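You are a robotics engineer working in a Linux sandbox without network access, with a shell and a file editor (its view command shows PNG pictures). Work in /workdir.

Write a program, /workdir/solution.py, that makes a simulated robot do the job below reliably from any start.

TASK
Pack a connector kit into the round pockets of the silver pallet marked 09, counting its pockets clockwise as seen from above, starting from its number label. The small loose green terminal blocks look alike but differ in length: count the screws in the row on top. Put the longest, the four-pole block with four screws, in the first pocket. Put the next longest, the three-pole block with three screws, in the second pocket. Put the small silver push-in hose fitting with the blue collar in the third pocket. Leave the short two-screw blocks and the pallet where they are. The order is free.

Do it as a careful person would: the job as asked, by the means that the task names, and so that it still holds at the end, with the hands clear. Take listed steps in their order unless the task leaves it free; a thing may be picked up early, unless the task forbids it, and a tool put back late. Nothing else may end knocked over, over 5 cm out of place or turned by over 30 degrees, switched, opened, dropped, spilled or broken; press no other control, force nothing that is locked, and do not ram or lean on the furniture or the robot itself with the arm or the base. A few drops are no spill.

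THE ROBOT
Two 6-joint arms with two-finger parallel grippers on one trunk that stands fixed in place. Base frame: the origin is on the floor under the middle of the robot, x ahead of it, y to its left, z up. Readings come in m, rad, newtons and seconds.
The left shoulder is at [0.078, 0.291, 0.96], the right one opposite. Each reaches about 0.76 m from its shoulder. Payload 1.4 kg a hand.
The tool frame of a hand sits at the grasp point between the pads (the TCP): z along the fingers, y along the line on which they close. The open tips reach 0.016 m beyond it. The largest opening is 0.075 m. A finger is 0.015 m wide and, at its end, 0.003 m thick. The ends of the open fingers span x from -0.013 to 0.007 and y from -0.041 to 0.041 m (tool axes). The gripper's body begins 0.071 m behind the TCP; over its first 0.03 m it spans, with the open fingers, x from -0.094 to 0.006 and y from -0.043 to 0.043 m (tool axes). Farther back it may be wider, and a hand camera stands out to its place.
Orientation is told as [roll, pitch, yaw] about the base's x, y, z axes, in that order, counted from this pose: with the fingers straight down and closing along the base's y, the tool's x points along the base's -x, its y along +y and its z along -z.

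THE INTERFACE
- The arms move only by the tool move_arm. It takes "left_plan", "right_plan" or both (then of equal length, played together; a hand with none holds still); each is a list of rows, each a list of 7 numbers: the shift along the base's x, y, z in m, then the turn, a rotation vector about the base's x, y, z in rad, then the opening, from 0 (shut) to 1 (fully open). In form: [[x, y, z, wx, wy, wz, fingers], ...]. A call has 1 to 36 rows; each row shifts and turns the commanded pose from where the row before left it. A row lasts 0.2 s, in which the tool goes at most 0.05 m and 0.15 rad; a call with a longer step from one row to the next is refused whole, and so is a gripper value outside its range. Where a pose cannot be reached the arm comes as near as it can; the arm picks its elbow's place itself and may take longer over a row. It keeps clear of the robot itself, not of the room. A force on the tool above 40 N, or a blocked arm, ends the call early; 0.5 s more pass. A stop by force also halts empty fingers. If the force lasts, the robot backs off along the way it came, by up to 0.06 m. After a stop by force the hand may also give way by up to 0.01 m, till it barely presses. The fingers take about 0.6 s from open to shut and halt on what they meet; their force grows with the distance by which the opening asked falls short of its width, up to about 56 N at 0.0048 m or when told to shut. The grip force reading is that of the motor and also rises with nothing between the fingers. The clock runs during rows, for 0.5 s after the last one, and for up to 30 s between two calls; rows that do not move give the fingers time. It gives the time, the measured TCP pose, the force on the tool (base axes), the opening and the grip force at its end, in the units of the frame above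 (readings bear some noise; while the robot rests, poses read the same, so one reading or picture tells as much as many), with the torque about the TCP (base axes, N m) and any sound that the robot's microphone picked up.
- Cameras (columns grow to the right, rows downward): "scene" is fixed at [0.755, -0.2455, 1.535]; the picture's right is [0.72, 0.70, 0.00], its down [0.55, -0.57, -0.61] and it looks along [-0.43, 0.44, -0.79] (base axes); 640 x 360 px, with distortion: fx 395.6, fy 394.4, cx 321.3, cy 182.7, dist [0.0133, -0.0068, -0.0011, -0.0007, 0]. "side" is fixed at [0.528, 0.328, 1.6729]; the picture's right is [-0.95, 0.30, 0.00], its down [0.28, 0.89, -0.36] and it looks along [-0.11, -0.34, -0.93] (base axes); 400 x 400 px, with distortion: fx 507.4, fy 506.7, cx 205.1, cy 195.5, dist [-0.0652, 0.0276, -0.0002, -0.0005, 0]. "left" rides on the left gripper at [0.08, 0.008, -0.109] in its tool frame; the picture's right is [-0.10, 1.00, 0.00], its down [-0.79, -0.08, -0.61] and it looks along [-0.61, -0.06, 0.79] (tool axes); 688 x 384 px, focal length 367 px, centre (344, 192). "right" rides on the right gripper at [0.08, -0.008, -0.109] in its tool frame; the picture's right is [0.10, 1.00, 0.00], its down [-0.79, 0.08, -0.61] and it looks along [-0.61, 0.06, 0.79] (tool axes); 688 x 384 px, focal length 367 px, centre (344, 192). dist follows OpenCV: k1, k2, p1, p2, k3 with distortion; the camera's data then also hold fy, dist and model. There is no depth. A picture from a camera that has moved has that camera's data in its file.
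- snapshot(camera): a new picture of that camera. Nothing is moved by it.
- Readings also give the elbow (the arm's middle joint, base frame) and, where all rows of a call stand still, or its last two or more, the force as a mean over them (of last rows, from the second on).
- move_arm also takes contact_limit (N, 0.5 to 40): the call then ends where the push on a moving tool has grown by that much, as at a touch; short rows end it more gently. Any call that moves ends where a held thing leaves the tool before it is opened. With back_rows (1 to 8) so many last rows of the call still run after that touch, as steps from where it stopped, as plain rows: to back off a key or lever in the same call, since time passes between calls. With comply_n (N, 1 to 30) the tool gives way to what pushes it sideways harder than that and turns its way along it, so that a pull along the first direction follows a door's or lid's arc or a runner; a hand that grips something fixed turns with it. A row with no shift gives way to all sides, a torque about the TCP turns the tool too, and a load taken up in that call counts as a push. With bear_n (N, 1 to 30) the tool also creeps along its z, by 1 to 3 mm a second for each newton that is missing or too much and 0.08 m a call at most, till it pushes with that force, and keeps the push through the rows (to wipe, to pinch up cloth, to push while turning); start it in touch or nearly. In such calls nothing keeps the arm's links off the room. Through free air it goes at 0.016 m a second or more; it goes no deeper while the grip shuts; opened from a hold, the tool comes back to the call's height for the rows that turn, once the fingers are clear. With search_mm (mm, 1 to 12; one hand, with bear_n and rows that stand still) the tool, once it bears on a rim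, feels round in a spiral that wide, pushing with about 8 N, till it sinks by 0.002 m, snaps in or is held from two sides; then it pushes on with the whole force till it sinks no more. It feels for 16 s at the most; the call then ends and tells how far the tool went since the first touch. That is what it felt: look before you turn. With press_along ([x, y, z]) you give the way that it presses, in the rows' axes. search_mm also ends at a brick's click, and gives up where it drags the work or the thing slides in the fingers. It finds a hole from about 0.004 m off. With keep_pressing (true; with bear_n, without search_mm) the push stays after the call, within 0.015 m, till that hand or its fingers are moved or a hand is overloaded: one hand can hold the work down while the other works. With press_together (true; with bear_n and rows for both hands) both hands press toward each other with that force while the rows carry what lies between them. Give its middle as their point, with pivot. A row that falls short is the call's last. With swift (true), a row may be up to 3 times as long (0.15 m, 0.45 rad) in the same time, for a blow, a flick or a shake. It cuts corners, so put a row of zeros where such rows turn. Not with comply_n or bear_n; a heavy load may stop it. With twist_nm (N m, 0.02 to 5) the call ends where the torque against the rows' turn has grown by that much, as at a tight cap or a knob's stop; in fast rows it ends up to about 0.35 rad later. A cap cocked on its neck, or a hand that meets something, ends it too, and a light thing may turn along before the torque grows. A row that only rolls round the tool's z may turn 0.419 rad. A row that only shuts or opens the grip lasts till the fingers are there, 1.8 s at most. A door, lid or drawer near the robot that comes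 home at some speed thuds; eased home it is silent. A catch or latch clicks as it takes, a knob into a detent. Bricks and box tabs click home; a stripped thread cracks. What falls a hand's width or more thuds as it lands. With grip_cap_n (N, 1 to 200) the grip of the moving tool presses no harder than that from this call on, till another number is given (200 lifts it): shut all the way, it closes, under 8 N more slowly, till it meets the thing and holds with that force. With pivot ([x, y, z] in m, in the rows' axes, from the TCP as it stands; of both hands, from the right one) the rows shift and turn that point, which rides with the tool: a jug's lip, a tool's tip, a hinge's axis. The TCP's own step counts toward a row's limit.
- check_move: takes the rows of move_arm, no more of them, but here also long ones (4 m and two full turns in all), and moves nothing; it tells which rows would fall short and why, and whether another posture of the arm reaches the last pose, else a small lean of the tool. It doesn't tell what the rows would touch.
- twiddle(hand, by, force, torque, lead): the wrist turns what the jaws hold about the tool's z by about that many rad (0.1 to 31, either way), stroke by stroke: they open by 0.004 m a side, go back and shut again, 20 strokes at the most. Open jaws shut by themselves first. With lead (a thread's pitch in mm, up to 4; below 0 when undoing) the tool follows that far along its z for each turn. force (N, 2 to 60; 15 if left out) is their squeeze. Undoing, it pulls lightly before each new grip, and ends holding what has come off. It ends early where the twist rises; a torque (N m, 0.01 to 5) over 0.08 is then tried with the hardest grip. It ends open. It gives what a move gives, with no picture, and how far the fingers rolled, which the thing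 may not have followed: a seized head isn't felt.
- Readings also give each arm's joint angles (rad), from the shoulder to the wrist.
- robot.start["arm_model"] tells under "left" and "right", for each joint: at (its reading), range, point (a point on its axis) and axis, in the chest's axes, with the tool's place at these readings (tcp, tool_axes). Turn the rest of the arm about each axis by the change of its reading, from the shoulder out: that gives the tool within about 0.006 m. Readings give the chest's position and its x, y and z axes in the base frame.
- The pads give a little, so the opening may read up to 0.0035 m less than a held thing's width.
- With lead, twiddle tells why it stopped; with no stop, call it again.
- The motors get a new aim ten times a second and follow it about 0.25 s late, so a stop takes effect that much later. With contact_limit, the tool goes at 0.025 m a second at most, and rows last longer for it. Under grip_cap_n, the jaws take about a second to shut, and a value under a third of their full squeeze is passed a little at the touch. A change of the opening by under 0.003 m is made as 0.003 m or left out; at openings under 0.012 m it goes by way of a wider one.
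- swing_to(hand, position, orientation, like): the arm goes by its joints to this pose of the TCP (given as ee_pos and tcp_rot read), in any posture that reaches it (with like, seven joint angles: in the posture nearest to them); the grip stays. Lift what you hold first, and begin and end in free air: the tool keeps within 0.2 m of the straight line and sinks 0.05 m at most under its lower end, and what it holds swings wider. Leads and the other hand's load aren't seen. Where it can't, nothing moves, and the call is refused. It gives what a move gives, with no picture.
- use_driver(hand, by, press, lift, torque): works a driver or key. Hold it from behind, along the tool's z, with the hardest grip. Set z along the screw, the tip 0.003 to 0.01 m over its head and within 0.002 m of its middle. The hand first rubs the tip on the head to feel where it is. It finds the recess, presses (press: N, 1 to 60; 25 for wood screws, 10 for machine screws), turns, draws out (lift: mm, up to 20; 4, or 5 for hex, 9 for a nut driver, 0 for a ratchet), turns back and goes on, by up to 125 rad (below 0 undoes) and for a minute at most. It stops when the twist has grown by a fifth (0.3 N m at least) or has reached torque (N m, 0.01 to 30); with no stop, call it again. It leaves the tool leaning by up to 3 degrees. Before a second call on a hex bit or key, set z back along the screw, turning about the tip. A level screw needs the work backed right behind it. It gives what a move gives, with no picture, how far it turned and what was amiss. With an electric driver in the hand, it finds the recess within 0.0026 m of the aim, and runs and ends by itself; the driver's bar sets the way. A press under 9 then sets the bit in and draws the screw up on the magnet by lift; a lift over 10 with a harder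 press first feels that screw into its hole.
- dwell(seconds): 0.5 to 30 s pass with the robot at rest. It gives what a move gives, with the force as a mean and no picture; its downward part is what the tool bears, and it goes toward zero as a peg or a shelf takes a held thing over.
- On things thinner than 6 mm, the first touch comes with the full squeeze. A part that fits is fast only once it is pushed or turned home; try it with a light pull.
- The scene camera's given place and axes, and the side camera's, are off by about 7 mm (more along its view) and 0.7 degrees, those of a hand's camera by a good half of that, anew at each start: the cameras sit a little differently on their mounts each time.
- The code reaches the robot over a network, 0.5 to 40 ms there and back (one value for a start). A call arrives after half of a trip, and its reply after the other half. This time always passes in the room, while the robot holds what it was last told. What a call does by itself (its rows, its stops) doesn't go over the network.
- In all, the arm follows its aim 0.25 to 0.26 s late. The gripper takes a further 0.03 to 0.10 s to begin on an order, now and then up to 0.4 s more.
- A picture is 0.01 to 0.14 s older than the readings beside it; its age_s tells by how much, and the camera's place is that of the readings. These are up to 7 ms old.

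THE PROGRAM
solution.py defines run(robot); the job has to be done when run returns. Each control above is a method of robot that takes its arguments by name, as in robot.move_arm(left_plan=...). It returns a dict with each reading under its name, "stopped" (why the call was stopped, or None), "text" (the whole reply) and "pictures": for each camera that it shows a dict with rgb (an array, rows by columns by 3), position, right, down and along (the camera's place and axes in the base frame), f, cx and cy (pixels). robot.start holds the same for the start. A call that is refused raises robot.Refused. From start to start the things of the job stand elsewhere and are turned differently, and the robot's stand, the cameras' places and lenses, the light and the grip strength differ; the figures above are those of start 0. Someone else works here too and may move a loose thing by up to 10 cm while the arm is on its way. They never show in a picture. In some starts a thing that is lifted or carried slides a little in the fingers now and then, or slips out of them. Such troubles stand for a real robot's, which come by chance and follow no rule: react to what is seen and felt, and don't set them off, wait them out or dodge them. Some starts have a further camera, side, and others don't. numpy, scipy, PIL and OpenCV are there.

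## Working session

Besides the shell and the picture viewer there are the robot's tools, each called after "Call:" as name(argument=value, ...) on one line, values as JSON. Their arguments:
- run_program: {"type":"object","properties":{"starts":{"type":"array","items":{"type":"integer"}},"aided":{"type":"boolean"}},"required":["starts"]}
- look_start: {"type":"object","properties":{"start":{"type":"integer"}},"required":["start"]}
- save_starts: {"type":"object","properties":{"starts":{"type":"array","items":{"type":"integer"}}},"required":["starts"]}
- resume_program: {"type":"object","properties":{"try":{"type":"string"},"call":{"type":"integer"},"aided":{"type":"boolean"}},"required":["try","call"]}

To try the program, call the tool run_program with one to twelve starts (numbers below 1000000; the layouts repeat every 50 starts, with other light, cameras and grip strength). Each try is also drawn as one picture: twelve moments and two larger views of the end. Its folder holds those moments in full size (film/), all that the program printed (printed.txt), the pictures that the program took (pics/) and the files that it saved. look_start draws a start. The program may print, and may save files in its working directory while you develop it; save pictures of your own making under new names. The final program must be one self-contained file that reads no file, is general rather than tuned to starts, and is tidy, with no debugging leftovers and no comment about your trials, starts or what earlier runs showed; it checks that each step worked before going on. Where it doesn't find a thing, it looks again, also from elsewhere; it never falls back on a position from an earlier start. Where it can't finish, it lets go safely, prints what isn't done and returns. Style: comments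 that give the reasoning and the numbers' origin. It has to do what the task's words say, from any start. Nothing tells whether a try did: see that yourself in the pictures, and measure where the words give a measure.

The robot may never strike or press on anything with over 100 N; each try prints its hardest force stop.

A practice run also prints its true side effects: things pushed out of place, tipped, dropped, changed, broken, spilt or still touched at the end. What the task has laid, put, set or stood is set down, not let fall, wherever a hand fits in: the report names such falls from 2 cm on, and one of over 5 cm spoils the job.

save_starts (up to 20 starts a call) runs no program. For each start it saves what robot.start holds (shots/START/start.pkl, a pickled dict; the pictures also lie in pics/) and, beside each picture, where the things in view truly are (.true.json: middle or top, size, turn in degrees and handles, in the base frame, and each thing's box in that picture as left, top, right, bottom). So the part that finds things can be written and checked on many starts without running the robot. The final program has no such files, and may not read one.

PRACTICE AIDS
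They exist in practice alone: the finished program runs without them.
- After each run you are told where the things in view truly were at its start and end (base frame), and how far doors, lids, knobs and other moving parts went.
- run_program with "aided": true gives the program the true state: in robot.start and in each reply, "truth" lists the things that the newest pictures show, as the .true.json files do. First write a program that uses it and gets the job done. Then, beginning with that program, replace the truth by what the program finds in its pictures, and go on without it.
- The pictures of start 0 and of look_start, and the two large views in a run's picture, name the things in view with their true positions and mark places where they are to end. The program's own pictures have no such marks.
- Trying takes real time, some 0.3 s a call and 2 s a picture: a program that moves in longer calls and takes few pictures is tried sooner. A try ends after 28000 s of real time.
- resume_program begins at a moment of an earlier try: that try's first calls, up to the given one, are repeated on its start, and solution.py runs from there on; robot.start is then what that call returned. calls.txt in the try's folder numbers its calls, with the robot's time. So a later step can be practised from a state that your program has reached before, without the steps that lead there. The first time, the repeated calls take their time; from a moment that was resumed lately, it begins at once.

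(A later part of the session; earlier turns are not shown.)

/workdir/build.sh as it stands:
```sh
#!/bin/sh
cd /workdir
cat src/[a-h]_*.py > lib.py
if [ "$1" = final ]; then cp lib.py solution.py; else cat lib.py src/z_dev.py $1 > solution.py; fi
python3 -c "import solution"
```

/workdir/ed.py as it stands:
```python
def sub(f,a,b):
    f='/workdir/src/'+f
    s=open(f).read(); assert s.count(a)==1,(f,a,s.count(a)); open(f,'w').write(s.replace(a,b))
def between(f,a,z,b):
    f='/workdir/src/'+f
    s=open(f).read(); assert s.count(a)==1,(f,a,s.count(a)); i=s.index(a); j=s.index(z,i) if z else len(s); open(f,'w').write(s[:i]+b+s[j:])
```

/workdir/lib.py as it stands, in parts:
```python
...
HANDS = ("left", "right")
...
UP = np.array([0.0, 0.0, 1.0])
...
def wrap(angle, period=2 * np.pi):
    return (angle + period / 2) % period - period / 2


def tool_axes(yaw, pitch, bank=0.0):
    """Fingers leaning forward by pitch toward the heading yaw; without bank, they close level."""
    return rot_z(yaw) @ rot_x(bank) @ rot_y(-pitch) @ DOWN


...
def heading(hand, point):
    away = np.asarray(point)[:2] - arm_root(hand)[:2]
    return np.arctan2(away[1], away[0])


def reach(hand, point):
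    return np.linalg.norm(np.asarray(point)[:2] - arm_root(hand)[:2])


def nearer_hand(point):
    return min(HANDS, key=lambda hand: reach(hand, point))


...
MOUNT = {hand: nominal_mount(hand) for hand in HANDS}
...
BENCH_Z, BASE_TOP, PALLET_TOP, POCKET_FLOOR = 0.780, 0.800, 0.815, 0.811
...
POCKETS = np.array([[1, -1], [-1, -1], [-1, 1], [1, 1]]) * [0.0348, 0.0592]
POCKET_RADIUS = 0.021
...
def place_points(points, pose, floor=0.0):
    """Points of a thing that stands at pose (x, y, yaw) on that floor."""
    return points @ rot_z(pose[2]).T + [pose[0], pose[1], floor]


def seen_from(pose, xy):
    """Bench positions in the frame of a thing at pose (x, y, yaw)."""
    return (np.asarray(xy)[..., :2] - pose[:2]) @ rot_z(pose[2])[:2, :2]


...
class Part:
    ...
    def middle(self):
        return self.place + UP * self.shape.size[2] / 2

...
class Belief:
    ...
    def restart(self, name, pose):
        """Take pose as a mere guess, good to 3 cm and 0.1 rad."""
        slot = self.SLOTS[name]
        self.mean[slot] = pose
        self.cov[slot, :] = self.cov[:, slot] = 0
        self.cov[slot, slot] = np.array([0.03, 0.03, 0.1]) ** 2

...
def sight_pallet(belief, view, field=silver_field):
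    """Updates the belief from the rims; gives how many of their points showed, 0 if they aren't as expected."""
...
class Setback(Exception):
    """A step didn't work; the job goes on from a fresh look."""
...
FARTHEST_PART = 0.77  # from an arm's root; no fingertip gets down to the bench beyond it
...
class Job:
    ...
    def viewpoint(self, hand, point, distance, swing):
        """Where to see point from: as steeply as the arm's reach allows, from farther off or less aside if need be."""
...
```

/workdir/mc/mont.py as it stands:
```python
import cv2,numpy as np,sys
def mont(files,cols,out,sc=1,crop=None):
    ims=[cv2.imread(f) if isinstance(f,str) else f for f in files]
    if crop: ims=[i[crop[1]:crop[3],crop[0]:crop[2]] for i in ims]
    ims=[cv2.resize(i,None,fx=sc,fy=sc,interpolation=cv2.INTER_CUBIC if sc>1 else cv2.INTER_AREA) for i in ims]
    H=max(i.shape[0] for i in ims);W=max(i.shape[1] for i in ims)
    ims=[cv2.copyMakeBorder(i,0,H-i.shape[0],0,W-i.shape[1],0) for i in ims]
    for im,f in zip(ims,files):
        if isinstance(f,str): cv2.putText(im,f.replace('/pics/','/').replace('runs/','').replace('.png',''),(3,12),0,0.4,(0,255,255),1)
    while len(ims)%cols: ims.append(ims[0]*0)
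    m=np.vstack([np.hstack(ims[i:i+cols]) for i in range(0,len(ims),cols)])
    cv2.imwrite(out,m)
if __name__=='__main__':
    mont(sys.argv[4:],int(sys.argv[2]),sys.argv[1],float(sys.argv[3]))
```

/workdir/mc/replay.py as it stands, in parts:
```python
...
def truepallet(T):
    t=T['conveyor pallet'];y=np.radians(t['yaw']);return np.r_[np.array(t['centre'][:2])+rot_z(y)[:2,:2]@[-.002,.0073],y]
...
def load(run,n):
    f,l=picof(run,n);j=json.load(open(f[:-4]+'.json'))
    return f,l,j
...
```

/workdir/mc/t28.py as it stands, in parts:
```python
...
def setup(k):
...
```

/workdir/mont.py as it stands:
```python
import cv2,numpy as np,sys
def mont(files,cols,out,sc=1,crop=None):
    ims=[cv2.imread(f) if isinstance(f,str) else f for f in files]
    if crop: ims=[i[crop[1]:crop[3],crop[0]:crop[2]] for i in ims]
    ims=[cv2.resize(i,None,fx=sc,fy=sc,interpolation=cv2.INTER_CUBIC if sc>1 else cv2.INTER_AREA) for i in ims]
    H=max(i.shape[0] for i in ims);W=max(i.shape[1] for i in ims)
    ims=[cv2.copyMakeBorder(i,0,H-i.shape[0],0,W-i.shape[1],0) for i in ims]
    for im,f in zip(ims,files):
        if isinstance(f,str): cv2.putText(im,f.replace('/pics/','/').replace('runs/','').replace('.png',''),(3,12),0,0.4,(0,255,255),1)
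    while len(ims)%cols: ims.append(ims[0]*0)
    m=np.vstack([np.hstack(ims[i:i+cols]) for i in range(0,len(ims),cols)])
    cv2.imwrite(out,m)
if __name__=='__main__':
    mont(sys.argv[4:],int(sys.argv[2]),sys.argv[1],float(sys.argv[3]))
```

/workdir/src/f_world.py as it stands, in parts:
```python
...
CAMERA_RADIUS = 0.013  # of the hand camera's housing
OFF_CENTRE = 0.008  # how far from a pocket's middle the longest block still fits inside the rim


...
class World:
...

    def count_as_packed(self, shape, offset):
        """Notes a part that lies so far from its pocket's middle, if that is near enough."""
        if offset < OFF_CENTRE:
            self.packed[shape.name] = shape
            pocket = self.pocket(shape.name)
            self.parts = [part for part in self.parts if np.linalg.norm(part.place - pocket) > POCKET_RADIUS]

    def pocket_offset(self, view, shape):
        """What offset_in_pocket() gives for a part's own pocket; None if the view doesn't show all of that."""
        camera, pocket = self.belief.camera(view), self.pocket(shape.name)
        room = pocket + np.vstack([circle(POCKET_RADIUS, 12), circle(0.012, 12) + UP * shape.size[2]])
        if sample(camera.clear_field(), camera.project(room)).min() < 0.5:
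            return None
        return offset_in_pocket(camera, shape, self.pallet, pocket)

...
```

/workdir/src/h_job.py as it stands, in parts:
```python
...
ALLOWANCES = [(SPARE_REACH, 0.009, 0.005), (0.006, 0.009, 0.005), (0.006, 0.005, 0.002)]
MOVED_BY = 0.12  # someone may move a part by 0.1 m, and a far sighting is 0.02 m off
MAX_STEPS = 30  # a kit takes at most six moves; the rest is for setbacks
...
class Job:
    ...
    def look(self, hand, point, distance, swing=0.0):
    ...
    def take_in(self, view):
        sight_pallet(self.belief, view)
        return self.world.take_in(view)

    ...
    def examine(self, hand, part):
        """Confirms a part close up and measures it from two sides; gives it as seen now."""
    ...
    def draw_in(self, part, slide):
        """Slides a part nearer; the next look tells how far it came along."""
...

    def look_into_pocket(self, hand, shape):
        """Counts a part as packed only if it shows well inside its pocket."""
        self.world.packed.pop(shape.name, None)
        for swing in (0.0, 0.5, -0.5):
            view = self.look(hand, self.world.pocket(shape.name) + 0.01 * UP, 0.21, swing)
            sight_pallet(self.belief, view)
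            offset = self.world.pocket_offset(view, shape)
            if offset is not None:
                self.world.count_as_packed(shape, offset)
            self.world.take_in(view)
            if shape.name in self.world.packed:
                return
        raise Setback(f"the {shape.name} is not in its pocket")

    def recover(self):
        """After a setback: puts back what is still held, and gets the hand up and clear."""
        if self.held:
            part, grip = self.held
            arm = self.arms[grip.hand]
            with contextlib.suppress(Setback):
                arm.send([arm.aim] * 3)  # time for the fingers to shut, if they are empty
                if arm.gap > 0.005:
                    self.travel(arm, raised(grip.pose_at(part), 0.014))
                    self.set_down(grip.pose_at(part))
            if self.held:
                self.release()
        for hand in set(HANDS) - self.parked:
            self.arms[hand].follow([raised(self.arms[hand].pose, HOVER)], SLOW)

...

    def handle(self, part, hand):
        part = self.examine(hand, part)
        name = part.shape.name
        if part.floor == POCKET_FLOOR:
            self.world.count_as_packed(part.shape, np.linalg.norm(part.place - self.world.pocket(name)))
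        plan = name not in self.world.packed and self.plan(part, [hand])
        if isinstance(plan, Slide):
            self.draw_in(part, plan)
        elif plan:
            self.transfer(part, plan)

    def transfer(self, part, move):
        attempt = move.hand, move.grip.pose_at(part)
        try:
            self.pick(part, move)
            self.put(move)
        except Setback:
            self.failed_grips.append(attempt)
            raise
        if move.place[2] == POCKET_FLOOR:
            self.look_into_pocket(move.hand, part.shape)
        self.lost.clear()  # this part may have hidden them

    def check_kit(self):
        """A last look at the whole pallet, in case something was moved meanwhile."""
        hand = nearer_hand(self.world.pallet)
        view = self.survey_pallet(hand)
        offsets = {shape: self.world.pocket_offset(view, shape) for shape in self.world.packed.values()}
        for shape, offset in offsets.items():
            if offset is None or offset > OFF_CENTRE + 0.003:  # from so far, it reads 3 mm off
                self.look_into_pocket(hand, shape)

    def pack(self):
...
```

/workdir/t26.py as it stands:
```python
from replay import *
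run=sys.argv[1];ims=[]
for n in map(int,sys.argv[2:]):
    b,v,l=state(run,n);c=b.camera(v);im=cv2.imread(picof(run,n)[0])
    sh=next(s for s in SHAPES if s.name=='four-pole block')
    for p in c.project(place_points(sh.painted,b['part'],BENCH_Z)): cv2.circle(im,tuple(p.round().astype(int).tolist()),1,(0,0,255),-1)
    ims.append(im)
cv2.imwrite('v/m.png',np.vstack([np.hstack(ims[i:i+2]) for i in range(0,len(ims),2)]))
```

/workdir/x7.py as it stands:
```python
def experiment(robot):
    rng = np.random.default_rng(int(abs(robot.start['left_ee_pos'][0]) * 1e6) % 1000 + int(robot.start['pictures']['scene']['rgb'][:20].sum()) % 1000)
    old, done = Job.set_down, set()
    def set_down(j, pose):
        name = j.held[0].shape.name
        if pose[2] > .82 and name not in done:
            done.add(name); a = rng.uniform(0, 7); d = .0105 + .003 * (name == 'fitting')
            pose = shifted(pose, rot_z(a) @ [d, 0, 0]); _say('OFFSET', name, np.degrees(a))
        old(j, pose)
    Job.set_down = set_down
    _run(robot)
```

```bash
cd /workdir && python3 t26.py 025_start103 55 64 66 87
```

```text
(no output)
```

View /workdir/v/m.png

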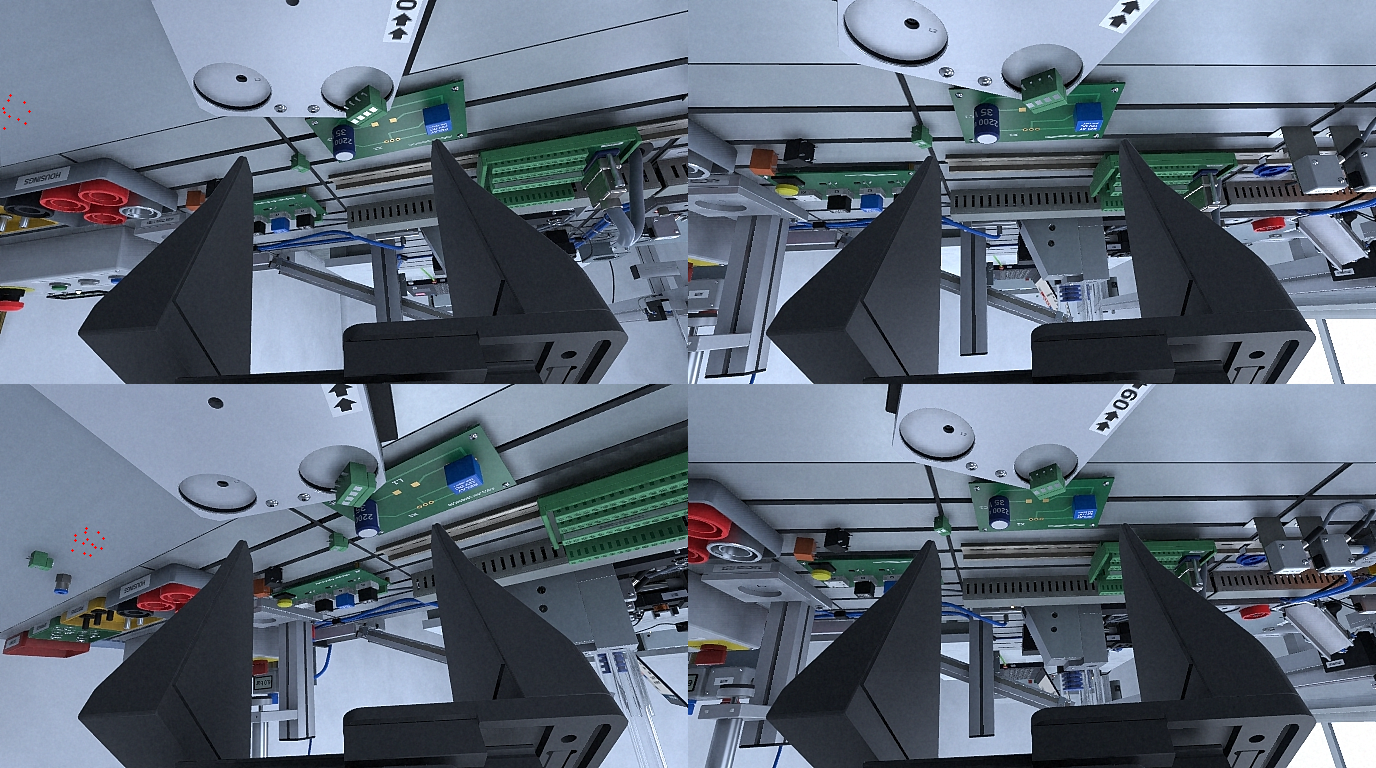

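```bash
cd /workdir && python3 - <<'EOF'
from ed import *
sub('f_world.py','''OFF_CENTRE = 0.008  # how far from a pocket's middle the longest block still fits inside the rim
''','')
between('f_world.py','    def count_as_packed(self, shape, offset):','    def pocket_offset(','''    def count_as_packed(self, shape):
        self.packed[shape.name] = shape
        pocket = self.pocket(shape.name)
        self.parts = [part for part in self.parts if np.linalg.norm(part.place - pocket) > POCKET_RADIUS]

''')
sub('h_job.py','''MOVED_BY =''','''# From a pocket's middle: how far the longest block fits inside the rim with its end, and with its flank, ahead.
CENTRED, INSIDE = 0.008, 0.012
MOVED_BY =''')
between('h_job.py','    def look_into_pocket(self, hand, shape):','    def recover(self):','''    def look_into_pocket(self, hand, shape, limit):
        """Counts a part as packed only if it shows within limit of its pocket's middle."""
        self.world.packed.pop(shape.name, None)
        for swing in (0.0, 0.5, -0.5):
            view = self.look(hand, self.world.pocket(shape.name) + 0.01 * UP, 0.21, swing)
            sight_pallet(self.belief, view)
            offset = self.world.pocket_offset(view, shape)
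            if offset is not None and offset < limit:
                self.world.count_as_packed(shape)
            self.world.take_in(view)
            if shape.name in self.world.packed:
                return
        raise Setback(f"the {shape.name} is not well inside its pocket")

''')
between('h_job.py','    def handle(self, part, hand):','    def transfer(self','''    def handle(self, part, hand):
        """Has a close look at a part, and then moves it as that look allows."""
        pocket = self.world.pocket(part.shape.name)
        try:
            part = self.examine(hand, part)
        except Setback:
            if np.linalg.norm(part.place - pocket) > POCKET_RADIUS:
                raise
            # Against a green board a block has no outline to grip it by, so it is left if it will do.
            return self.look_into_pocket(hand, part.shape, INSIDE)
        if np.linalg.norm(part.place - pocket) < CENTRED:
            return self.world.count_as_packed(part.shape)
        plan = self.plan(part, [hand])
        if isinstance(plan, Slide):
            self.draw_in(part, plan)
        elif plan:
            self.transfer(part, plan)

''')
sub('h_job.py','self.look_into_pocket(move.hand, part.shape)','self.look_into_pocket(move.hand, part.shape, CENTRED)')
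sub('h_job.py','''            if offset is None or offset > OFF_CENTRE + 0.003:  # from so far, it reads 3 mm off
                self.look_into_pocket(hand, shape)
''','''            if offset is None or offset > INSIDE:
                self.look_into_pocket(hand, shape, INSIDE)
''')
EOF
./build.sh x7.py; grep -n "count_as_packed\|OFF_CENTRE" src/*.py
```

```text
src/f_world.py:40:    def count_as_packed(self, shape):
src/h_job.py:296:                self.world.count_as_packed(shape)
src/h_job.py:358:            return self.world.count_as_packed(part.shape)
```

```bash
cd /workdir && python3 - <<'EOF'
from ed import *
sub('h_job.py','''            if np.linalg.norm(part.place - pocket) > POCKET_RADIUS:
                raise
''','''            if not part.is_sure or np.linalg.norm(part.place - pocket) > POCKET_RADIUS:
                raise
''')
EOF
./build.sh x7.py; cat x5.py
```

```text
def experiment(robot):
    rng = np.random.default_rng(int(abs(robot.start['left_ee_pos'][0] * 1e4 + robot.start['right_force'][0] * 100)) + SEED)
    st = dict(n=0, drops=set(rng.choice(3, 2, replace=False).tolist()), armed=False)
    old_put = Job.put
    def put(j, move):
        st['armed'] = st['n'] in st['drops']; st['n'] += 1; st['name'] = j.held[0].shape.name
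        return old_put(j, move)
    Job.put = put
    class R:
        start = robot.start; Refused = robot.Refused
        def __getattr__(s, k): return getattr(robot, k)
        def move_arm(s, **kw):
            if not st['armed']: return robot.move_arm(**kw)
            st['armed'] = False; key = next(k for k in kw if k.endswith('plan')); rows = kw[key]
            k = int(rng.uniform(.3, .85) * (len(rows) - 3))
            r = dict(robot.move_arm(**{key: rows[:k] + [r[:6] + [.5] for r in rows[k:k + 3]] + [[0] * 7]}))
            r['stopped'] = 'emulated slip'; _say('DROP', st['name'])
            T = {t['name'][:4]: t for t in robot.snapshot(camera='scene').get('truth') or []}
            t = T.get(st['name'][:4].replace('fitt', 'push')); print('drop', st['name'][:4], t and (t['centre'], t['tilt'], t['foot_top_z']))
            return r
    _run(R())
SEED = 0
```

Call:
run_program(starts=[103,105,106,107], aided=true)

```text
start 103: the program ran to its end; ended at 312 s after 173 calls; force stops 0; side effects: none; picture: runs/026_start103/film.png
truly, at the start (base frame, m): four-pole terminal block middle [0.636, -0.06, 0.787], turned -90.0 degrees; front right pocket of pallet nine top [0.657, 0.183, 0.811], turned 69.0 degrees; three-pole terminal block middle [0.546, -0.04, 0.787], turned -90.0 degrees; front left pocket of pallet nine top [0.632, 0.118, 0.811], turned 69.0 degrees; push-in fitting middle [0.662, -0.179, 0.79], turned 57.0 degrees; rear left pocket of pallet nine top [0.521, 0.161, 0.811], turned 69.0 degrees; conveyor pallet middle [0.597, 0.171, 0.797], turned 69.0 degrees
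truly, at the end (base frame, m): four-pole terminal block middle [0.667, 0.183, 0.818], turned -45.0 degrees; front right pocket of pallet nine top [0.657, 0.183, 0.811], turned 69.0 degrees; three-pole terminal block middle [0.631, 0.114, 0.82], turned -112.0 degrees; front left pocket of pallet nine top [0.632, 0.118, 0.811], turned 69.0 degrees; push-in fitting middle [0.523, 0.161, 0.821], turned 74.0 degrees; rear left pocket of pallet nine top [0.521, 0.161, 0.811], turned 69.0 degrees; conveyor pallet middle [0.597, 0.171, 0.797], turned 69.0 degrees
Setback: the four-pole block is not well inside its pocket.
Setback: the fitting is not well inside its pocket.
The kit is packed.
VERDICT four 9.8/818/90 thre 4.2/820/180 push 1.4/821/0
t=311.9 calls=172 pics=52 cpu=30

start 105: the program ran to its end; ended at 312 s after 195 calls; force stops 0; side effects: none; picture: runs/026_start105/film.png
truly, at the start (base frame, m): four-pole terminal block middle [0.636, -0.01, 0.787], turned -90.0 degrees; front right pocket of pallet nine top [0.593, 0.1, 0.811], turned 14.0 degrees; three-pole terminal block middle [0.546, 0.01, 0.787], turned -90.0 degrees; front left pocket of pallet nine top [0.525, 0.083, 0.811], turned 14.0 degrees; push-in fitting middle [0.515, -0.132, 0.79], turned -64.0 degrees; rear left pocket of pallet nine top [0.497, 0.198, 0.811], turned 14.0 degrees; conveyor pallet middle [0.549, 0.142, 0.797], turned 14.0 degrees
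truly, at the end (base frame, m): four-pole terminal block middle [0.597, 0.091, 0.818], turned -45.0 degrees; front right pocket of pallet nine top [0.593, 0.099, 0.811], turned 14.0 degrees; three-pole terminal block middle [0.526, 0.084, 0.818], turned -114.0 degrees; front left pocket of pallet nine top [0.525, 0.083, 0.811], turned 14.0 degrees; push-in fitting middle [0.499, 0.199, 0.821], turned -43.0 degrees; rear left pocket of pallet nine top [0.497, 0.198, 0.811], turned 14.0 degrees; conveyor pallet middle [0.549, 0.142, 0.797], turned 14.0 degrees
Setback: the three-pole block is not well inside its pocket.
Setback: the fitting is not well inside its pocket.
The kit is packed.
VERDICT four 9.3/818/90 thre 1.3/818/90 push 2.3/821/0
t=311.7 calls=194 pics=56 cpu=17

start 106: the program ran to its end; ended at 369 s after 224 calls; force stops 0; side effects: none; picture: runs/026_start106/film.png
truly, at the start (base frame, m): four-pole terminal block middle [0.636, -0.06, 0.787], turned -90.0 degrees; front right pocket of pallet nine top [0.632, 0.201, 0.811], turned 22.0 degrees; three-pole terminal block middle [0.546, -0.04, 0.787], turned -90.0 degrees; front left pocket of pallet nine top [0.567, 0.175, 0.811], turned 22.0 degrees; push-in fitting middle [0.48, -0.028, 0.79], turned 164.0 degrees; rear left pocket of pallet nine top [0.523, 0.285, 0.811], turned 22.0 degrees; conveyor pallet middle [0.582, 0.237, 0.797], turned 22.0 degrees
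truly, at the end (base frame, m): four-pole terminal block middle [0.625, 0.198, 0.818], turned -101.0 degrees; front right pocket of pallet nine top [0.632, 0.2, 0.811], turned 22.0 degrees; three-pole terminal block middle [0.567, 0.176, 0.818], turned -101.0 degrees; front left pocket of pallet nine top [0.566, 0.175, 0.811], turned 22.0 degrees; push-in fitting middle [0.525, 0.289, 0.817], turned -117.0 degrees; rear left pocket of pallet nine top [0.523, 0.285, 0.811], turned 22.0 degrees; conveyor pallet middle [0.582, 0.237, 0.797], turned 22.0 degrees
Setback: the four-pole block is not well inside its pocket.
Setback: the three-pole block is not well inside its pocket.
Setback: the fitting is not well inside its pocket.
The kit is packed.
VERDICT four 7.5/818/90 thre 1.0/818/90 push 4.6/817/90
t=369.3 calls=223 pics=63 cpu=24

start 107: the program ran to its end; ended at 539 s after 318 calls; force stops 0; side effects: none; picture: runs/026_start107/film.png
truly, at the start (base frame, m): four-pole terminal block middle [0.636, -0.11, 0.787], turned -90.0 degrees; front right pocket of pallet nine top [0.492, 0.138, 0.811], turned -107.0 degrees; three-pole terminal block middle [0.546, -0.09, 0.787], turned -90.0 degrees; front left pocket of pallet nine top [0.512, 0.205, 0.811], turned -107.0 degrees; push-in fitting middle [0.51, -0.207, 0.79], turned -5.0 degrees; rear left pocket of pallet nine top [0.626, 0.17, 0.811], turned -107.0 degrees; conveyor pallet middle [0.552, 0.154, 0.797], turned -107.0 degrees; two-pole terminal block middle [0.626, -0.18, 0.787], turned -90.0 degrees
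truly, at the end (base frame, m): four-pole terminal block middle [0.493, 0.139, 0.818], turned -109.0 degrees; front right pocket of pallet nine top [0.492, 0.138, 0.811], turned -107.0 degrees; three-pole terminal block middle [0.512, 0.203, 0.818], turned -101.0 degrees; front left pocket of pallet nine top [0.512, 0.205, 0.811], turned -107.0 degrees; push-in fitting middle [0.632, 0.17, 0.821], turned 18.0 degrees; rear left pocket of pallet nine top [0.626, 0.17, 0.811], turned -107.0 degrees; conveyor pallet middle [0.552, 0.154, 0.797], turned -107.0 degrees
truly, parts that move: inner left cupboard door turns from 0 (shut) to 100 (open) degrees: 0 at the start, 0 to 0 on the way, 0 at the end
Setback: the fitting is not well inside its pocket.
Setback: the fitting is not well inside its pocket.
Setback: the three-pole block is not well inside its pocket.
Setback: the four-pole block is not where it seemed to be.
Setback: the four-pole block is not well inside its pocket.
The kit is packed.
VERDICT four 1.2/818/90 thre 1.8/818/90 push 5.7/821/0
t=538.8 calls=317 pics=89 cpu=28
```

```bash
cd /workdir && ./build.sh && cat > t44.py <<'EOF'
from t28 import *
P=np.array([setup(k)[0].world.pallet for k in range(40)]);print(P.min(0)*1e3,P.max(0)*1e3)
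j,T=setup(0);j.world.parts=[]
def vp(hand,pt,d,sw):
    try: p=j.viewpoint(hand,pt,d,sw)
    except Setback: return 9,9
    cam=p[:3]+tool_axes(*p[3:])@MOUNT[hand][0];return np.linalg.norm(cam-pt),abs(wrap(p[3]-heading(hand,pt)-sw))>1e-3
for hand in HANDS:
  print(hand,'pallet: worst distance (cm) of the calibration views; * = swing cut')
  for x in np.arange(.44,.76,.04):
    o=[]
    for y in np.arange(-.02,.36,.04):
        j.belief.restart('pallet',np.array([x,y,.5]))
        r=np.array([vp(hand,np.array([x,y,PALLET_TOP]),d,s) for d,s in((.34,0),(.27,.45),(.27,-.45),(.22,0),(.33,.3),(.36,.3))])
        o.append(f"{r[:,0].max()*100:3.0f}{'*' if r[:,1].any() else ' '}")
    print(f'{x:.2f}',*o)
j.belief.restart('pallet',np.array([.6,2,.5]))
print('parts, nearer hand')
for x in np.arange(.30,.85,.04):
    o=[]
    for y in np.arange(-.44,.02,.04):
        pt=np.array([x,y,BENCH_Z+.007]);h=nearer_hand(pt)
        r=np.array([vp(h,pt,.25,s) for s in(0,.35,-.35,.7,-.7)])
        o.append(f"{r[:,0].max()*100:3.0f}{'*' if r[:,1].any() else ' '}" if reach(h,pt)<FARTHEST_PART else '  - ')
    print(f'{x:.2f}',*o)
EOF
time python3 t44.py
```

```text
[  478.7    55.2 -3054.3] [ 688.   268.4 3141.6]
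left pallet: worst distance (cm) of the calibration views; * = swing cut
0.44  36   36   36   36   36   36   36   36   36   36 
0.48  36   36   36   36   36   36   36   36   36   36 
0.52  36   36   36   36   36   36   36   36   36   36 
0.56  36   36   36   36   36   36   36   36   36   36 
0.60  36   36   36   36   36   36   36   36   36   36 
0.64  36   36   36   36   36   36   36   36   36   36 
0.68  36   36   36   36   36   36   36   36   36   36 
0.72  36   36   36   36   36   36   36   36   36   36 
right pallet: worst distance (cm) of the calibration views; * = swing cut
0.44  36   36   36   36   36   36   36   36   36   36 
0.48  36   36   36   36   36   36   36   36   36   40 
0.52  36   36   36   36   36   36   36   36   40   43 
0.56  36   36   36   36   36   36   36   36   43   53 
0.60  36   36   36   36   36   36   36   43   48   53*
0.64  36   36   36   36   36   40   43   48   53*  48*
0.68  36   36   36   36   40   43   53   53*  48*  53*
0.72  36   36   36   43   48   53   48*  53*  53*  55*
parts, nearer hand
0.30  25   25   25   25   25   25   25   25   25   25   25   25 
0.34  25   25   25   25   25   25   25   25   25   25   25   25 
0.38  25   25   25   25   25   25   25   25   25   25   25   25 
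0.42  25   25   25   25   25   25   25   25   25   25   25   25 
0.46  25   25   25   25   25   25   25   25   25   25   25   25 
0.50  25   25   25   25   25   25   25   25   25   25   25   25 
0.54  25   25   25   25   25   25   25   25   25   25   25   25 
0.58  25   25   25   25   25   25   25   25   25   25   25   25 
0.62  25   25   25   25   25   25   25   25   25   25   25   25 
0.66  25   25   25   25   25   25   25   25   25   25   25   30 
0.70  25   25   25   25   25   25   25   25   27   33   37   49 
0.74  40   37   33   33   33   33   37   40   44   40*  30*  30*
0.78  30*  49*  44*  44*  44*  44*  49*  30*  30*  33*  33*   - 
0.82   -   37*  33*  33*  33*  33*  37*   -    -    -    -    - 
real	0m6.002s
user	0m6.004s
sys	0m0.054s
```

Call:
run_program(starts=[108,109,110,111,112,113,114,115,116,117,118,119], aided=true)

```text
start 108: the program ran to its end; ended at 249 s after 142 calls; force stops 0; side effects: none; picture: runs/027_start108/film.png
truly, at the start (base frame, m): four-pole terminal block middle [0.636, -0.01, 0.787], turned -90.0 degrees; front right pocket of pallet nine top [0.55, 0.262, 0.811], turned -174.0 degrees; three-pole terminal block middle [0.546, 0.01, 0.787], turned -90.0 degrees; front left pocket of pallet nine top [0.62, 0.269, 0.811], turned -174.0 degrees; push-in fitting middle [0.594, -0.187, 0.79], turned -25.0 degrees; rear left pocket of pallet nine top [0.632, 0.15, 0.811], turned -174.0 degrees; conveyor pallet middle [0.588, 0.213, 0.797], turned -174.0 degrees
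truly, at the end (base frame, m): four-pole terminal block middle [0.551, 0.264, 0.818], turned -93.0 degrees; front right pocket of pallet nine top [0.55, 0.262, 0.811], turned -174.0 degrees; three-pole terminal block middle [0.617, 0.269, 0.818], turned -93.0 degrees; front left pocket of pallet nine top [0.62, 0.269, 0.811], turned -174.0 degrees; push-in fitting middle [0.632, 0.152, 0.821], turned -8.0 degrees; rear left pocket of pallet nine top [0.632, 0.15, 0.811], turned -174.0 degrees; conveyor pallet middle [0.588, 0.213, 0.797], turned -174.0 degrees
The kit is packed.
VERDICT four 3.0/818/90 thre 2.2/818/90 push 1.4/821/0
t=249.4 calls=141 pics=39 cpu=16

start 109: the program ran to its end; ended at 201 s after 118 calls; force stops 0; side effects: none; picture: runs/027_start109/film.png
truly, at the start (base frame, m): four-pole terminal block middle [0.586, -0.06, 0.787], turned -90.0 degrees; front right pocket of pallet nine top [0.506, 0.058, 0.811], turned -11.0 degrees; three-pole terminal block middle [0.496, -0.04, 0.787], turned -90.0 degrees; front left pocket of pallet nine top [0.437, 0.072, 0.811], turned -11.0 degrees; push-in fitting middle [0.495, -0.21, 0.79], turned -130.0 degrees; rear left pocket of pallet nine top [0.46, 0.188, 0.811], turned -11.0 degrees; conveyor pallet middle [0.484, 0.115, 0.797], turned -11.0 degrees; two-pole terminal block middle [0.576, -0.13, 0.787], turned -90.0 degrees
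truly, at the end (base frame, m): four-pole terminal block middle [0.504, 0.058, 0.818], turned -49.0 degrees; front right pocket of pallet nine top [0.506, 0.058, 0.811], turned -11.0 degrees; three-pole terminal block middle [0.436, 0.072, 0.818], turned -43.0 degrees; front left pocket of pallet nine top [0.437, 0.072, 0.811], turned -11.0 degrees; push-in fitting middle [0.463, 0.194, 0.821], turned -98.0 degrees; rear left pocket of pallet nine top [0.46, 0.188, 0.811], turned -11.0 degrees; conveyor pallet middle [0.484, 0.115, 0.797], turned -11.0 degrees; coil spring middle [0.694, -0.43, 0.792], turned -70.0 degrees; coil spring middle [0.694, -0.381, 0.792], turned -90.0 degrees
The kit is packed.
VERDICT four 2.3/818/90 thre 2.2/818/90 push 7.1/821/0
t=200.7 calls=117 pics=34 cpu=10

start 110: the program ran to its end; ended at 208 s after 115 calls; force stops 0; side effects: none; picture: runs/027_start110/film.png
truly, at the start (base frame, m): four-pole terminal block middle [0.636, -0.06, 0.787], turned -90.0 degrees; front right pocket of pallet nine top [0.58, 0.133, 0.811], turned 110.0 degrees; three-pole terminal block middle [0.546, -0.04, 0.787], turned -90.0 degrees; front left pocket of pallet nine top [0.604, 0.067, 0.811], turned 110.0 degrees; push-in fitting middle [0.518, -0.088, 0.79], turned 61.0 degrees; rear left pocket of pallet nine top [0.492, 0.027, 0.811], turned 110.0 degrees; conveyor pallet middle [0.542, 0.084, 0.797], turned 110.0 degrees
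truly, at the end (base frame, m): four-pole terminal block middle [0.58, 0.132, 0.818], turned -50.0 degrees; front right pocket of pallet nine top [0.58, 0.133, 0.811], turned 110.0 degrees; three-pole terminal block middle [0.604, 0.069, 0.818], turned -114.0 degrees; front left pocket of pallet nine top [0.604, 0.067, 0.811], turned 110.0 degrees; push-in fitting middle [0.491, 0.027, 0.821], turned 68.0 degrees; rear left pocket of pallet nine top [0.492, 0.027, 0.811], turned 110.0 degrees; conveyor pallet middle [0.542, 0.084, 0.797], turned 110.0 degrees
The kit is packed.
VERDICT four 0.7/818/90 thre 1.9/818/90 push 1.1/821/0
t=208.5 calls=114 pics=32 cpu=10

start 111: the program ran to its end; ended at 268 s after 142 calls; force stops 0; side effects: none; picture: runs/027_start111/film.png
truly, at the start (base frame, m): four-pole terminal block middle [0.636, -0.06, 0.787], turned -90.0 degrees; front right pocket of pallet nine top [0.566, 0.193, 0.811], turned 114.0 degrees; three-pole terminal block middle [0.546, -0.04, 0.787], turned -90.0 degrees; front left pocket of pallet nine top [0.594, 0.129, 0.811], turned 114.0 degrees; push-in fitting middle [0.549, -0.16, 0.79], turned -108.0 degrees; rear left pocket of pallet nine top [0.484, 0.081, 0.811], turned 114.0 degrees; conveyor pallet middle [0.531, 0.142, 0.797], turned 114.0 degrees
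truly, at the end (base frame, m): four-pole terminal block middle [0.563, 0.194, 0.818], turned -102.0 degrees; front right pocket of pallet nine top [0.566, 0.193, 0.811], turned 114.0 degrees; three-pole terminal block middle [0.596, 0.129, 0.818], turned -107.0 degrees; front left pocket of pallet nine top [0.594, 0.129, 0.811], turned 114.0 degrees; push-in fitting middle [0.486, 0.085, 0.821], turned -81.0 degrees; rear left pocket of pallet nine top [0.484, 0.081, 0.811], turned 114.0 degrees; conveyor pallet middle [0.531, 0.142, 0.797], turned 114.0 degrees
The kit is packed.
VERDICT four 2.3/818/90 thre 2.7/818/90 push 3.7/821/0
t=267.8 calls=141 pics=37 cpu=13

start 112: the program ran to its end; ended at 225 s after 119 calls; force stops 0; side effects: none; picture: runs/027_start112/film.png
truly, at the start (base frame, m): four-pole terminal block middle [0.686, -0.06, 0.787], turned -90.0 degrees; front right pocket of pallet nine top [0.57, 0.143, 0.811], turned -84.0 degrees; three-pole terminal block middle [0.596, -0.04, 0.787], turned -90.0 degrees; front left pocket of pallet nine top [0.563, 0.213, 0.811], turned -84.0 degrees; push-in fitting middle [0.482, -0.11, 0.79], turned 89.0 degrees; rear left pocket of pallet nine top [0.682, 0.225, 0.811], turned -84.0 degrees; conveyor pallet middle [0.619, 0.181, 0.797], turned -84.0 degrees
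truly, at the end (base frame, m): four-pole terminal block middle [0.57, 0.143, 0.818], turned -49.0 degrees; front right pocket of pallet nine top [0.57, 0.143, 0.811], turned -84.0 degrees; three-pole terminal block middle [0.564, 0.212, 0.818], turned -100.0 degrees; front left pocket of pallet nine top [0.563, 0.213, 0.811], turned -84.0 degrees; push-in fitting middle [0.681, 0.226, 0.821], turned 138.0 degrees; rear left pocket of pallet nine top [0.682, 0.225, 0.811], turned -84.0 degrees; conveyor pallet middle [0.619, 0.181, 0.797], turned -84.0 degrees
The kit is packed.
VERDICT four 0.8/818/90 thre 0.5/818/90 push 1.5/821/0
t=225.4 calls=118 pics=34 cpu=12

start 113: the program ran to its end; ended at 325 s after 170 calls; force stops 0; side effects: none; picture: runs/027_start113/film.png
truly, at the start (base frame, m): four-pole terminal block middle [0.686, -0.06, 0.787], turned -90.0 degrees; front right pocket of pallet nine top [0.681, 0.271, 0.811], turned 104.0 degrees; three-pole terminal block middle [0.596, -0.04, 0.787], turned -90.0 degrees; front left pocket of pallet nine top [0.698, 0.203, 0.811], turned 104.0 degrees; push-in fitting middle [0.575, -0.248, 0.79], turned 125.0 degrees; rear left pocket of pallet nine top [0.583, 0.175, 0.811], turned 104.0 degrees; conveyor pallet middle [0.639, 0.227, 0.797], turned 104.0 degrees; two-pole terminal block middle [0.676, -0.13, 0.787], turned -90.0 degrees
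truly, at the end (base frame, m): four-pole terminal block middle [0.677, 0.272, 0.818], turned -92.0 degrees; front right pocket of pallet nine top [0.681, 0.271, 0.811], turned 104.0 degrees; three-pole terminal block middle [0.698, 0.203, 0.818], turned -98.0 degrees; front left pocket of pallet nine top [0.698, 0.203, 0.811], turned 104.0 degrees; push-in fitting middle [0.584, 0.175, 0.821], turned 136.0 degrees; rear left pocket of pallet nine top [0.583, 0.175, 0.811], turned 104.0 degrees; conveyor pallet middle [0.639, 0.227, 0.797], turned 104.0 degrees
The kit is packed.
VERDICT four 4.5/818/90 thre 0.9/818/90 push 0.7/821/0
t=325.2 calls=169 pics=44 cpu=19

start 114: the program ran to its end; ended at 195 s after 114 calls; force stops 0; side effects: none; picture: runs/027_start114/film.png
truly, at the start (base frame, m): four-pole terminal block middle [0.586, -0.06, 0.787], turned -90.0 degrees; front right pocket of pallet nine top [0.5, 0.053, 0.811], turned -13.0 degrees; three-pole terminal block middle [0.496, -0.04, 0.787], turned -90.0 degrees; front left pocket of pallet nine top [0.432, 0.069, 0.811], turned -13.0 degrees; push-in fitting middle [0.541, -0.076, 0.79], turned 120.0 degrees; rear left pocket of pallet nine top [0.458, 0.185, 0.811], turned -13.0 degrees; conveyor pallet middle [0.479, 0.111, 0.797], turned -13.0 degrees; two-pole terminal block middle [0.576, -0.13, 0.787], turned -90.0 degrees
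truly, at the end (base frame, m): four-pole terminal block middle [0.499, 0.055, 0.818], turned -49.0 degrees; front right pocket of pallet nine top [0.5, 0.053, 0.811], turned -13.0 degrees; three-pole terminal block middle [0.432, 0.071, 0.818], turned -43.0 degrees; front left pocket of pallet nine top [0.432, 0.069, 0.811], turned -13.0 degrees; push-in fitting middle [0.463, 0.184, 0.821], turned 135.0 degrees; rear left pocket of pallet nine top [0.458, 0.185, 0.811], turned -13.0 degrees; conveyor pallet middle [0.479, 0.111, 0.797], turned -13.0 degrees; coil spring middle [0.694, -0.43, 0.792], turned -70.0 degrees; coil spring middle [0.694, -0.381, 0.792], turned -90.0 degrees
The kit is packed.
VERDICT four 2.0/818/90 thre 2.4/818/90 push 4.9/821/0
t=194.9 calls=113 pics=33 cpu=10

start 115: the program ran to its end; ended at 272 s after 144 calls; force stops 0; side effects: none; picture: runs/027_start115/film.png
truly, at the start (base frame, m): four-pole terminal block middle [0.686, -0.01, 0.787], turned -90.0 degrees; front right pocket of pallet nine top [0.65, 0.215, 0.811], turned 71.0 degrees; three-pole terminal block middle [0.596, 0.01, 0.787], turned -90.0 degrees; front left pocket of pallet nine top [0.627, 0.149, 0.811], turned 71.0 degrees; push-in fitting middle [0.676, -0.106, 0.79], turned -175.0 degrees; rear left pocket of pallet nine top [0.514, 0.187, 0.811], turned 71.0 degrees; conveyor pallet middle [0.59, 0.2, 0.797], turned 71.0 degrees
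truly, at the end (base frame, m): four-pole terminal block middle [0.649, 0.216, 0.818], turned -98.0 degrees; front right pocket of pallet nine top [0.65, 0.215, 0.811], turned 71.0 degrees; three-pole terminal block middle [0.628, 0.15, 0.818], turned -104.0 degrees; front left pocket of pallet nine top [0.627, 0.149, 0.811], turned 71.0 degrees; push-in fitting middle [0.513, 0.188, 0.821], turned -158.0 degrees; rear left pocket of pallet nine top [0.514, 0.187, 0.811], turned 71.0 degrees; conveyor pallet middle [0.59, 0.2, 0.797], turned 71.0 degrees
The kit is packed.
VERDICT four 2.0/818/90 thre 1.9/818/90 push 2.4/821/0
t=272.3 calls=143 pics=38 cpu=22

start 116: the program ran to its end; ended at 197 s after 114 calls; force stops 0; side effects: none; picture: runs/027_start116/film.png
truly, at the start (base frame, m): four-pole terminal block middle [0.636, -0.11, 0.787], turned -90.0 degrees; front right pocket of pallet nine top [0.66, 0.021, 0.811], turned 12.0 degrees; three-pole terminal block middle [0.546, -0.09, 0.787], turned -90.0 degrees; front left pocket of pallet nine top [0.591, 0.006, 0.811], turned 12.0 degrees; push-in fitting middle [0.441, -0.112, 0.79], turned -100.0 degrees; rear left pocket of pallet nine top [0.566, 0.123, 0.811], turned 12.0 degrees; conveyor pallet middle [0.616, 0.065, 0.797], turned 12.0 degrees; two-pole terminal block middle [0.626, -0.18, 0.787], turned -90.0 degrees
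truly, at the end (base frame, m): four-pole terminal block middle [0.66, 0.022, 0.818], turned -62.0 degrees; front right pocket of pallet nine top [0.66, 0.021, 0.811], turned 12.0 degrees; three-pole terminal block middle [0.591, 0.007, 0.818], turned -59.0 degrees; front left pocket of pallet nine top [0.591, 0.006, 0.811], turned 12.0 degrees; push-in fitting middle [0.57, 0.121, 0.821], turned -68.0 degrees; rear left pocket of pallet nine top [0.566, 0.123, 0.811], turned 12.0 degrees; conveyor pallet middle [0.616, 0.065, 0.797], turned 12.0 degrees
The kit is packed.
VERDICT four 1.5/818/90 thre 0.5/818/90 push 4.1/821/0
t=197.1 calls=113 pics=33 cpu=12

start 117: the program ran to its end; ended at 408 s after 211 calls; force stops 0; side effects: none; picture: runs/027_start117/film.png
truly, at the start (base frame, m): four-pole terminal block middle [0.686, -0.06, 0.787], turned -90.0 degrees; front right pocket of pallet nine top [0.653, 0.244, 0.811], turned 180.0 degrees; three-pole terminal block middle [0.596, -0.04, 0.787], turned -90.0 degrees; front left pocket of pallet nine top [0.723, 0.244, 0.811], turned 180.0 degrees; push-in fitting middle [0.577, -0.168, 0.79], turned 153.0 degrees; rear left pocket of pallet nine top [0.723, 0.125, 0.811], turned 180.0 degrees; conveyor pallet middle [0.686, 0.192, 0.797], turned 180.0 degrees
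truly, at the end (base frame, m): four-pole terminal block middle [0.655, 0.245, 0.818], turned -95.0 degrees; front right pocket of pallet nine top [0.653, 0.244, 0.811], turned 180.0 degrees; three-pole terminal block middle [0.724, 0.244, 0.818], turned -95.0 degrees; front left pocket of pallet nine top [0.723, 0.244, 0.811], turned 180.0 degrees; push-in fitting middle [0.726, 0.126, 0.821], turned 159.0 degrees; rear left pocket of pallet nine top [0.723, 0.125, 0.811], turned 180.0 degrees; conveyor pallet middle [0.686, 0.192, 0.797], turned 180.0 degrees
Setback: the three-pole block is not where it was.
Setback: the three-pole block is not where it seemed to be.
The kit is packed.
VERDICT four 2.1/818/90 thre 1.2/818/90 push 3.2/821/0
t=408.4 calls=210 pics=54 cpu=38

start 118: the program ran to its end; ended at 215 s after 116 calls; force stops 0; side effects: none; picture: runs/027_start118/film.png
truly, at the start (base frame, m): four-pole terminal block middle [0.636, -0.06, 0.787], turned -90.0 degrees; front right pocket of pallet nine top [0.476, 0.19, 0.811], turned -169.0 degrees; three-pole terminal block middle [0.546, -0.04, 0.787], turned -90.0 degrees; front left pocket of pallet nine top [0.544, 0.203, 0.811], turned -169.0 degrees; push-in fitting middle [0.551, -0.168, 0.79], turned 178.0 degrees; rear left pocket of pallet nine top [0.566, 0.086, 0.811], turned -169.0 degrees; conveyor pallet middle [0.518, 0.145, 0.797], turned -169.0 degrees
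truly, at the end (base frame, m): four-pole terminal block middle [0.475, 0.188, 0.818], turned -41.0 degrees; front right pocket of pallet nine top [0.476, 0.19, 0.811], turned -169.0 degrees; three-pole terminal block middle [0.544, 0.203, 0.818], turned -102.0 degrees; front left pocket of pallet nine top [0.544, 0.203, 0.811], turned -169.0 degrees; push-in fitting middle [0.57, 0.088, 0.821], turned -159.0 degrees; rear left pocket of pallet nine top [0.566, 0.086, 0.811], turned -169.0 degrees; conveyor pallet middle [0.518, 0.145, 0.797], turned -169.0 degrees
The kit is packed.
VERDICT four 1.9/818/90 thre 0.2/818/90 push 3.4/821/0
t=214.6 calls=115 pics=33 cpu=10

start 119: the program ran to its end; ended at 267 s after 138 calls; force stops 0; side effects: none; picture: runs/027_start119/film.png
truly, at the start (base frame, m): four-pole terminal block middle [0.686, -0.06, 0.787], turned -90.0 degrees; front right pocket of pallet nine top [0.546, 0.195, 0.811], turned 170.0 degrees; three-pole terminal block middle [0.596, -0.04, 0.787], turned -90.0 degrees; front left pocket of pallet nine top [0.615, 0.182, 0.811], turned 170.0 degrees; push-in fitting middle [0.573, -0.187, 0.79], turned -93.0 degrees; rear left pocket of pallet nine top [0.594, 0.065, 0.811], turned 170.0 degrees; conveyor pallet middle [0.569, 0.137, 0.797], turned 170.0 degrees
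truly, at the end (base frame, m): four-pole terminal block middle [0.547, 0.195, 0.818], turned -102.0 degrees; front right pocket of pallet nine top [0.546, 0.195, 0.811], turned 170.0 degrees; three-pole terminal block middle [0.613, 0.183, 0.818], turned -101.0 degrees; front left pocket of pallet nine top [0.615, 0.182, 0.811], turned 170.0 degrees; push-in fitting middle [0.599, 0.071, 0.821], turned -70.0 degrees; rear left pocket of pallet nine top [0.594, 0.065, 0.811], turned 170.0 degrees; conveyor pallet middle [0.569, 0.137, 0.797], turned 170.0 degrees
Setback: the four-pole block is not where it was.
Setback: the four-pole block is not where it seemed to be.
The kit is packed.
VERDICT four 1.8/818/90 thre 1.8/818/90 push 7.9/821/0
t=267.3 calls=137 pics=41 cpu=17
```

```bash
cd /workdir && for r in 027_start109 027_start119 027_start114 024_start84; do echo $r; grep -B9 "gap 20.4" runs/$r/log.txt | sed 's/conv\[.*//; s/four\[[^]]*\]//; s/thre\[[^]]*\]//' | grep -v " pallet " | tail -9 | cut -c1-120; grep "pocket fitting" runs/$r/log.txt; done
```

```text
027_start109
 153.0 r to [ 473.2 -217.2  814.5   11.4   39.     0. ] err [-1.6 -0.6  0.4 -0.1 -0.2 -0.1]
 162.0 r to [451.4 177.7 850.4  50.7  38.    0. ] err [-2.6 -0.9  0.9  0.4 -0.2  0.2]
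 162.0 SNAP 98 right   push[457. 187. 837.] 
 163.6 r   app [451.6 178.2 842.4] err [-1.7  1.1 -1.1]
 165.0 r   app [451.6 178.2 836.4] err [0.8 1.3 1.2]
 166.3 r   app [451.6 178.2 832.4] err [1.1 1.2 1.2]
 167.6 r   app [451.6 178.2 829.6] err [5.3 1.5 3.6]
 169.0 r   LOW [451.6 178.2 832.4] err [5.  1.5 1.4] [0.7 0.5 0.2]
 170.1 r gap 20.4 -> 20.5 z 832.0
 175.9  pocket fitting 8.2
 178.7  pocket fitting 7.4
 193.4  pocket fitting None
 195.5  pocket fitting 6.6
027_start119
  70.3 r to [ 566.1 -179.1  814.    13.2   47.2   -0.1] err [-0.2 -0.5 -0.  -0.1 -0.3 -0.1]
  75.9 r to [586.5  72.9 850.7  35.3  46.    0. ] err [-0.2 -0.   0.5  0.1 -0.2  0.1]
  75.9 SNAP 41 right   push[595.  67. 839.] 
  77.5 r   app [586.5  73.  842.7] err [-0.8  0.8  1.5]
  78.8 r   app [586.5  73.  836.7] err [1.2 1.1 4. ]
  80.4 r   app [586.5  73.  832.7] err [ 1.1  1.  -0.2]
  81.7 r   app [586.5  73.  828.4] err [3.8 1.  3.8]
  83.0 r   LOW [586.5  73.  832.7] err [ 3.9  1.  -0.2] [0.3 0.9 0.2]
  84.4 r gap 20.4 -> 20.7 z 829.7
  90.2  pocket fitting 8.8
  93.0  pocket fitting 7.1
 258.9  pocket fitting 7.7
027_start114
 168.9 l to [441.1 187.3 850.6 -16.5  32.    0. ] err [ 0.5 -0.2 -1.8 -0.3 -0.1 -0.2]
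 168.9 SNAP 97 left   push[459. 184. 838.] 
 170.5 l   app [441.3 187.  842.6] err [-1.2 -0.1  1.3]
 171.8 l   app [441.3 187.  836.6] err [2.1 0.1 6.6]
 173.4 l   app [441.3 187.  832.6] err [-0.5  0.3  1.1]
 174.7 l   app [441.3 187.  829.7] err [1.7 0.4 1.8]
 176.1 l   app [441.3 187.  827.5] err [3.9 0.5 3.7]
 177.6 l   LOW [441.3 187.  832.6] err [ 3.7  0.4 -0.7] [-0.2  2.  -0.2]
 179.0 l gap 20.4 -> 20.4 z 830.9
 185.6  pocket fitting 5.2
 187.7  pocket fitting None
 189.8  pocket fitting 5.1
024_start84
 132.2 l to [480.6 -88.2 812.6 -42.6  28.1   0.1] err [-0.5  0.6 -0.8 -0.  -0.4  0. ]
 140.6 l to [518.8 303.5 845.5   0.4  28.    0. ] err [-1.4 -0.3 -0.9 -0.2 -0.4 -0.2]
 140.6 SNAP 79 left
 142.2 l   app [518.3 303.8 837.5] err [ 1.5 -0.2  4.5]
 143.8 l   app [518.3 303.8 831.5] err [0.9 0.6 0.9]
 145.1 l   app [518.3 303.8 827.5] err [2.5 0.8 1.6]
 146.4 l   app [518.3 303.8 825.1] err [3.1 0.8 3.6]
 147.8 l   LOW [518.3 303.8 827.5] err [3.2 0.7 1.9] [-0.3  0.9 -0.3]
 149.1 l gap 20.4 -> 20.5 z 828.6
 156.1  pocket fitting 6.6
 206.6  pocket fitting 7.4
```

```bash
cd /workdir && cat > t45.py <<'EOF'
from replay import *
import re
R={}
for d in sorted(sum([glob.glob(f'runs/{p}_start*') for p in sys.argv[1:]],[])):
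    C=pickle.load(open(d+'/calls.pkl','rb'));T=C[-1][2]['truth'];T={t['name']:t for t in T}
    if 'conveyor pallet' not in T: continue
    tp=truepallet(T);L=open(d+'/log.txt').read().split('\n');last=None
    for l in L:
        m=re.search(r' ([lr])   LOW \[(.*?)\] err \[(.*?)\]',l)
        if m: last=m
        m=re.search(r' pocket (four|three|fitting)',l)
        if m and last:
            k={'four':0,'three':1,'fitting':2}[m[1]];name=('four-pole terminal block','three-pole terminal block','push-in fitting')[k]
            if name in T:
                hand={'l':'left','r':'right'}[last[1]];pk=place_points(np.r_[POCKETS[k],0],tp)
                e=seen_from(np.r_[pk[:2],heading(hand,pk)],T[name]['centre'])*1e3
                R.setdefault(k,[]).append([*e,*map(float,last[3].split())])
            last=None
for k,r in sorted(R.items()):
    r=np.array(r);print(k,len(r),'truth out/side; believed out/side/z: mean',r.mean(0),'sd',r.std(0))
EOF
python3 t45.py 024 027; python3 t45.py 020 023
```

```text
0 24 truth out/side; believed out/side/z: mean [-0.3  0.7  2.8  0.8 -0.1] sd [1.7 1.4 1.2 0.3 2. ]
1 23 truth out/side; believed out/side/z: mean [ 0.1  0.6  2.7  0.6 -1.2] sd [1.8 1.  1.5 0.5 1.3]
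2 24 truth out/side; believed out/side/z: mean [1.9 0.8 2.1 0.9 0.3] sd [2.8 1.  1.4 0.5 1.8]
0 24 truth out/side; believed out/side/z: mean [-1.5  0.5  1.6  1.   0.5] sd [2.3 1.  1.6 0.6 1.6]
1 24 truth out/side; believed out/side/z: mean [-1.7  0.2  0.9  0.7 -0.2] sd [3.4 1.1 1.1 0.4 2. ]
2 23 truth out/side; believed out/side/z: mean [0.8 0.7 1.1 0.8 0.6] sd [2.1 0.7 1.3 0.5 1.4]
```

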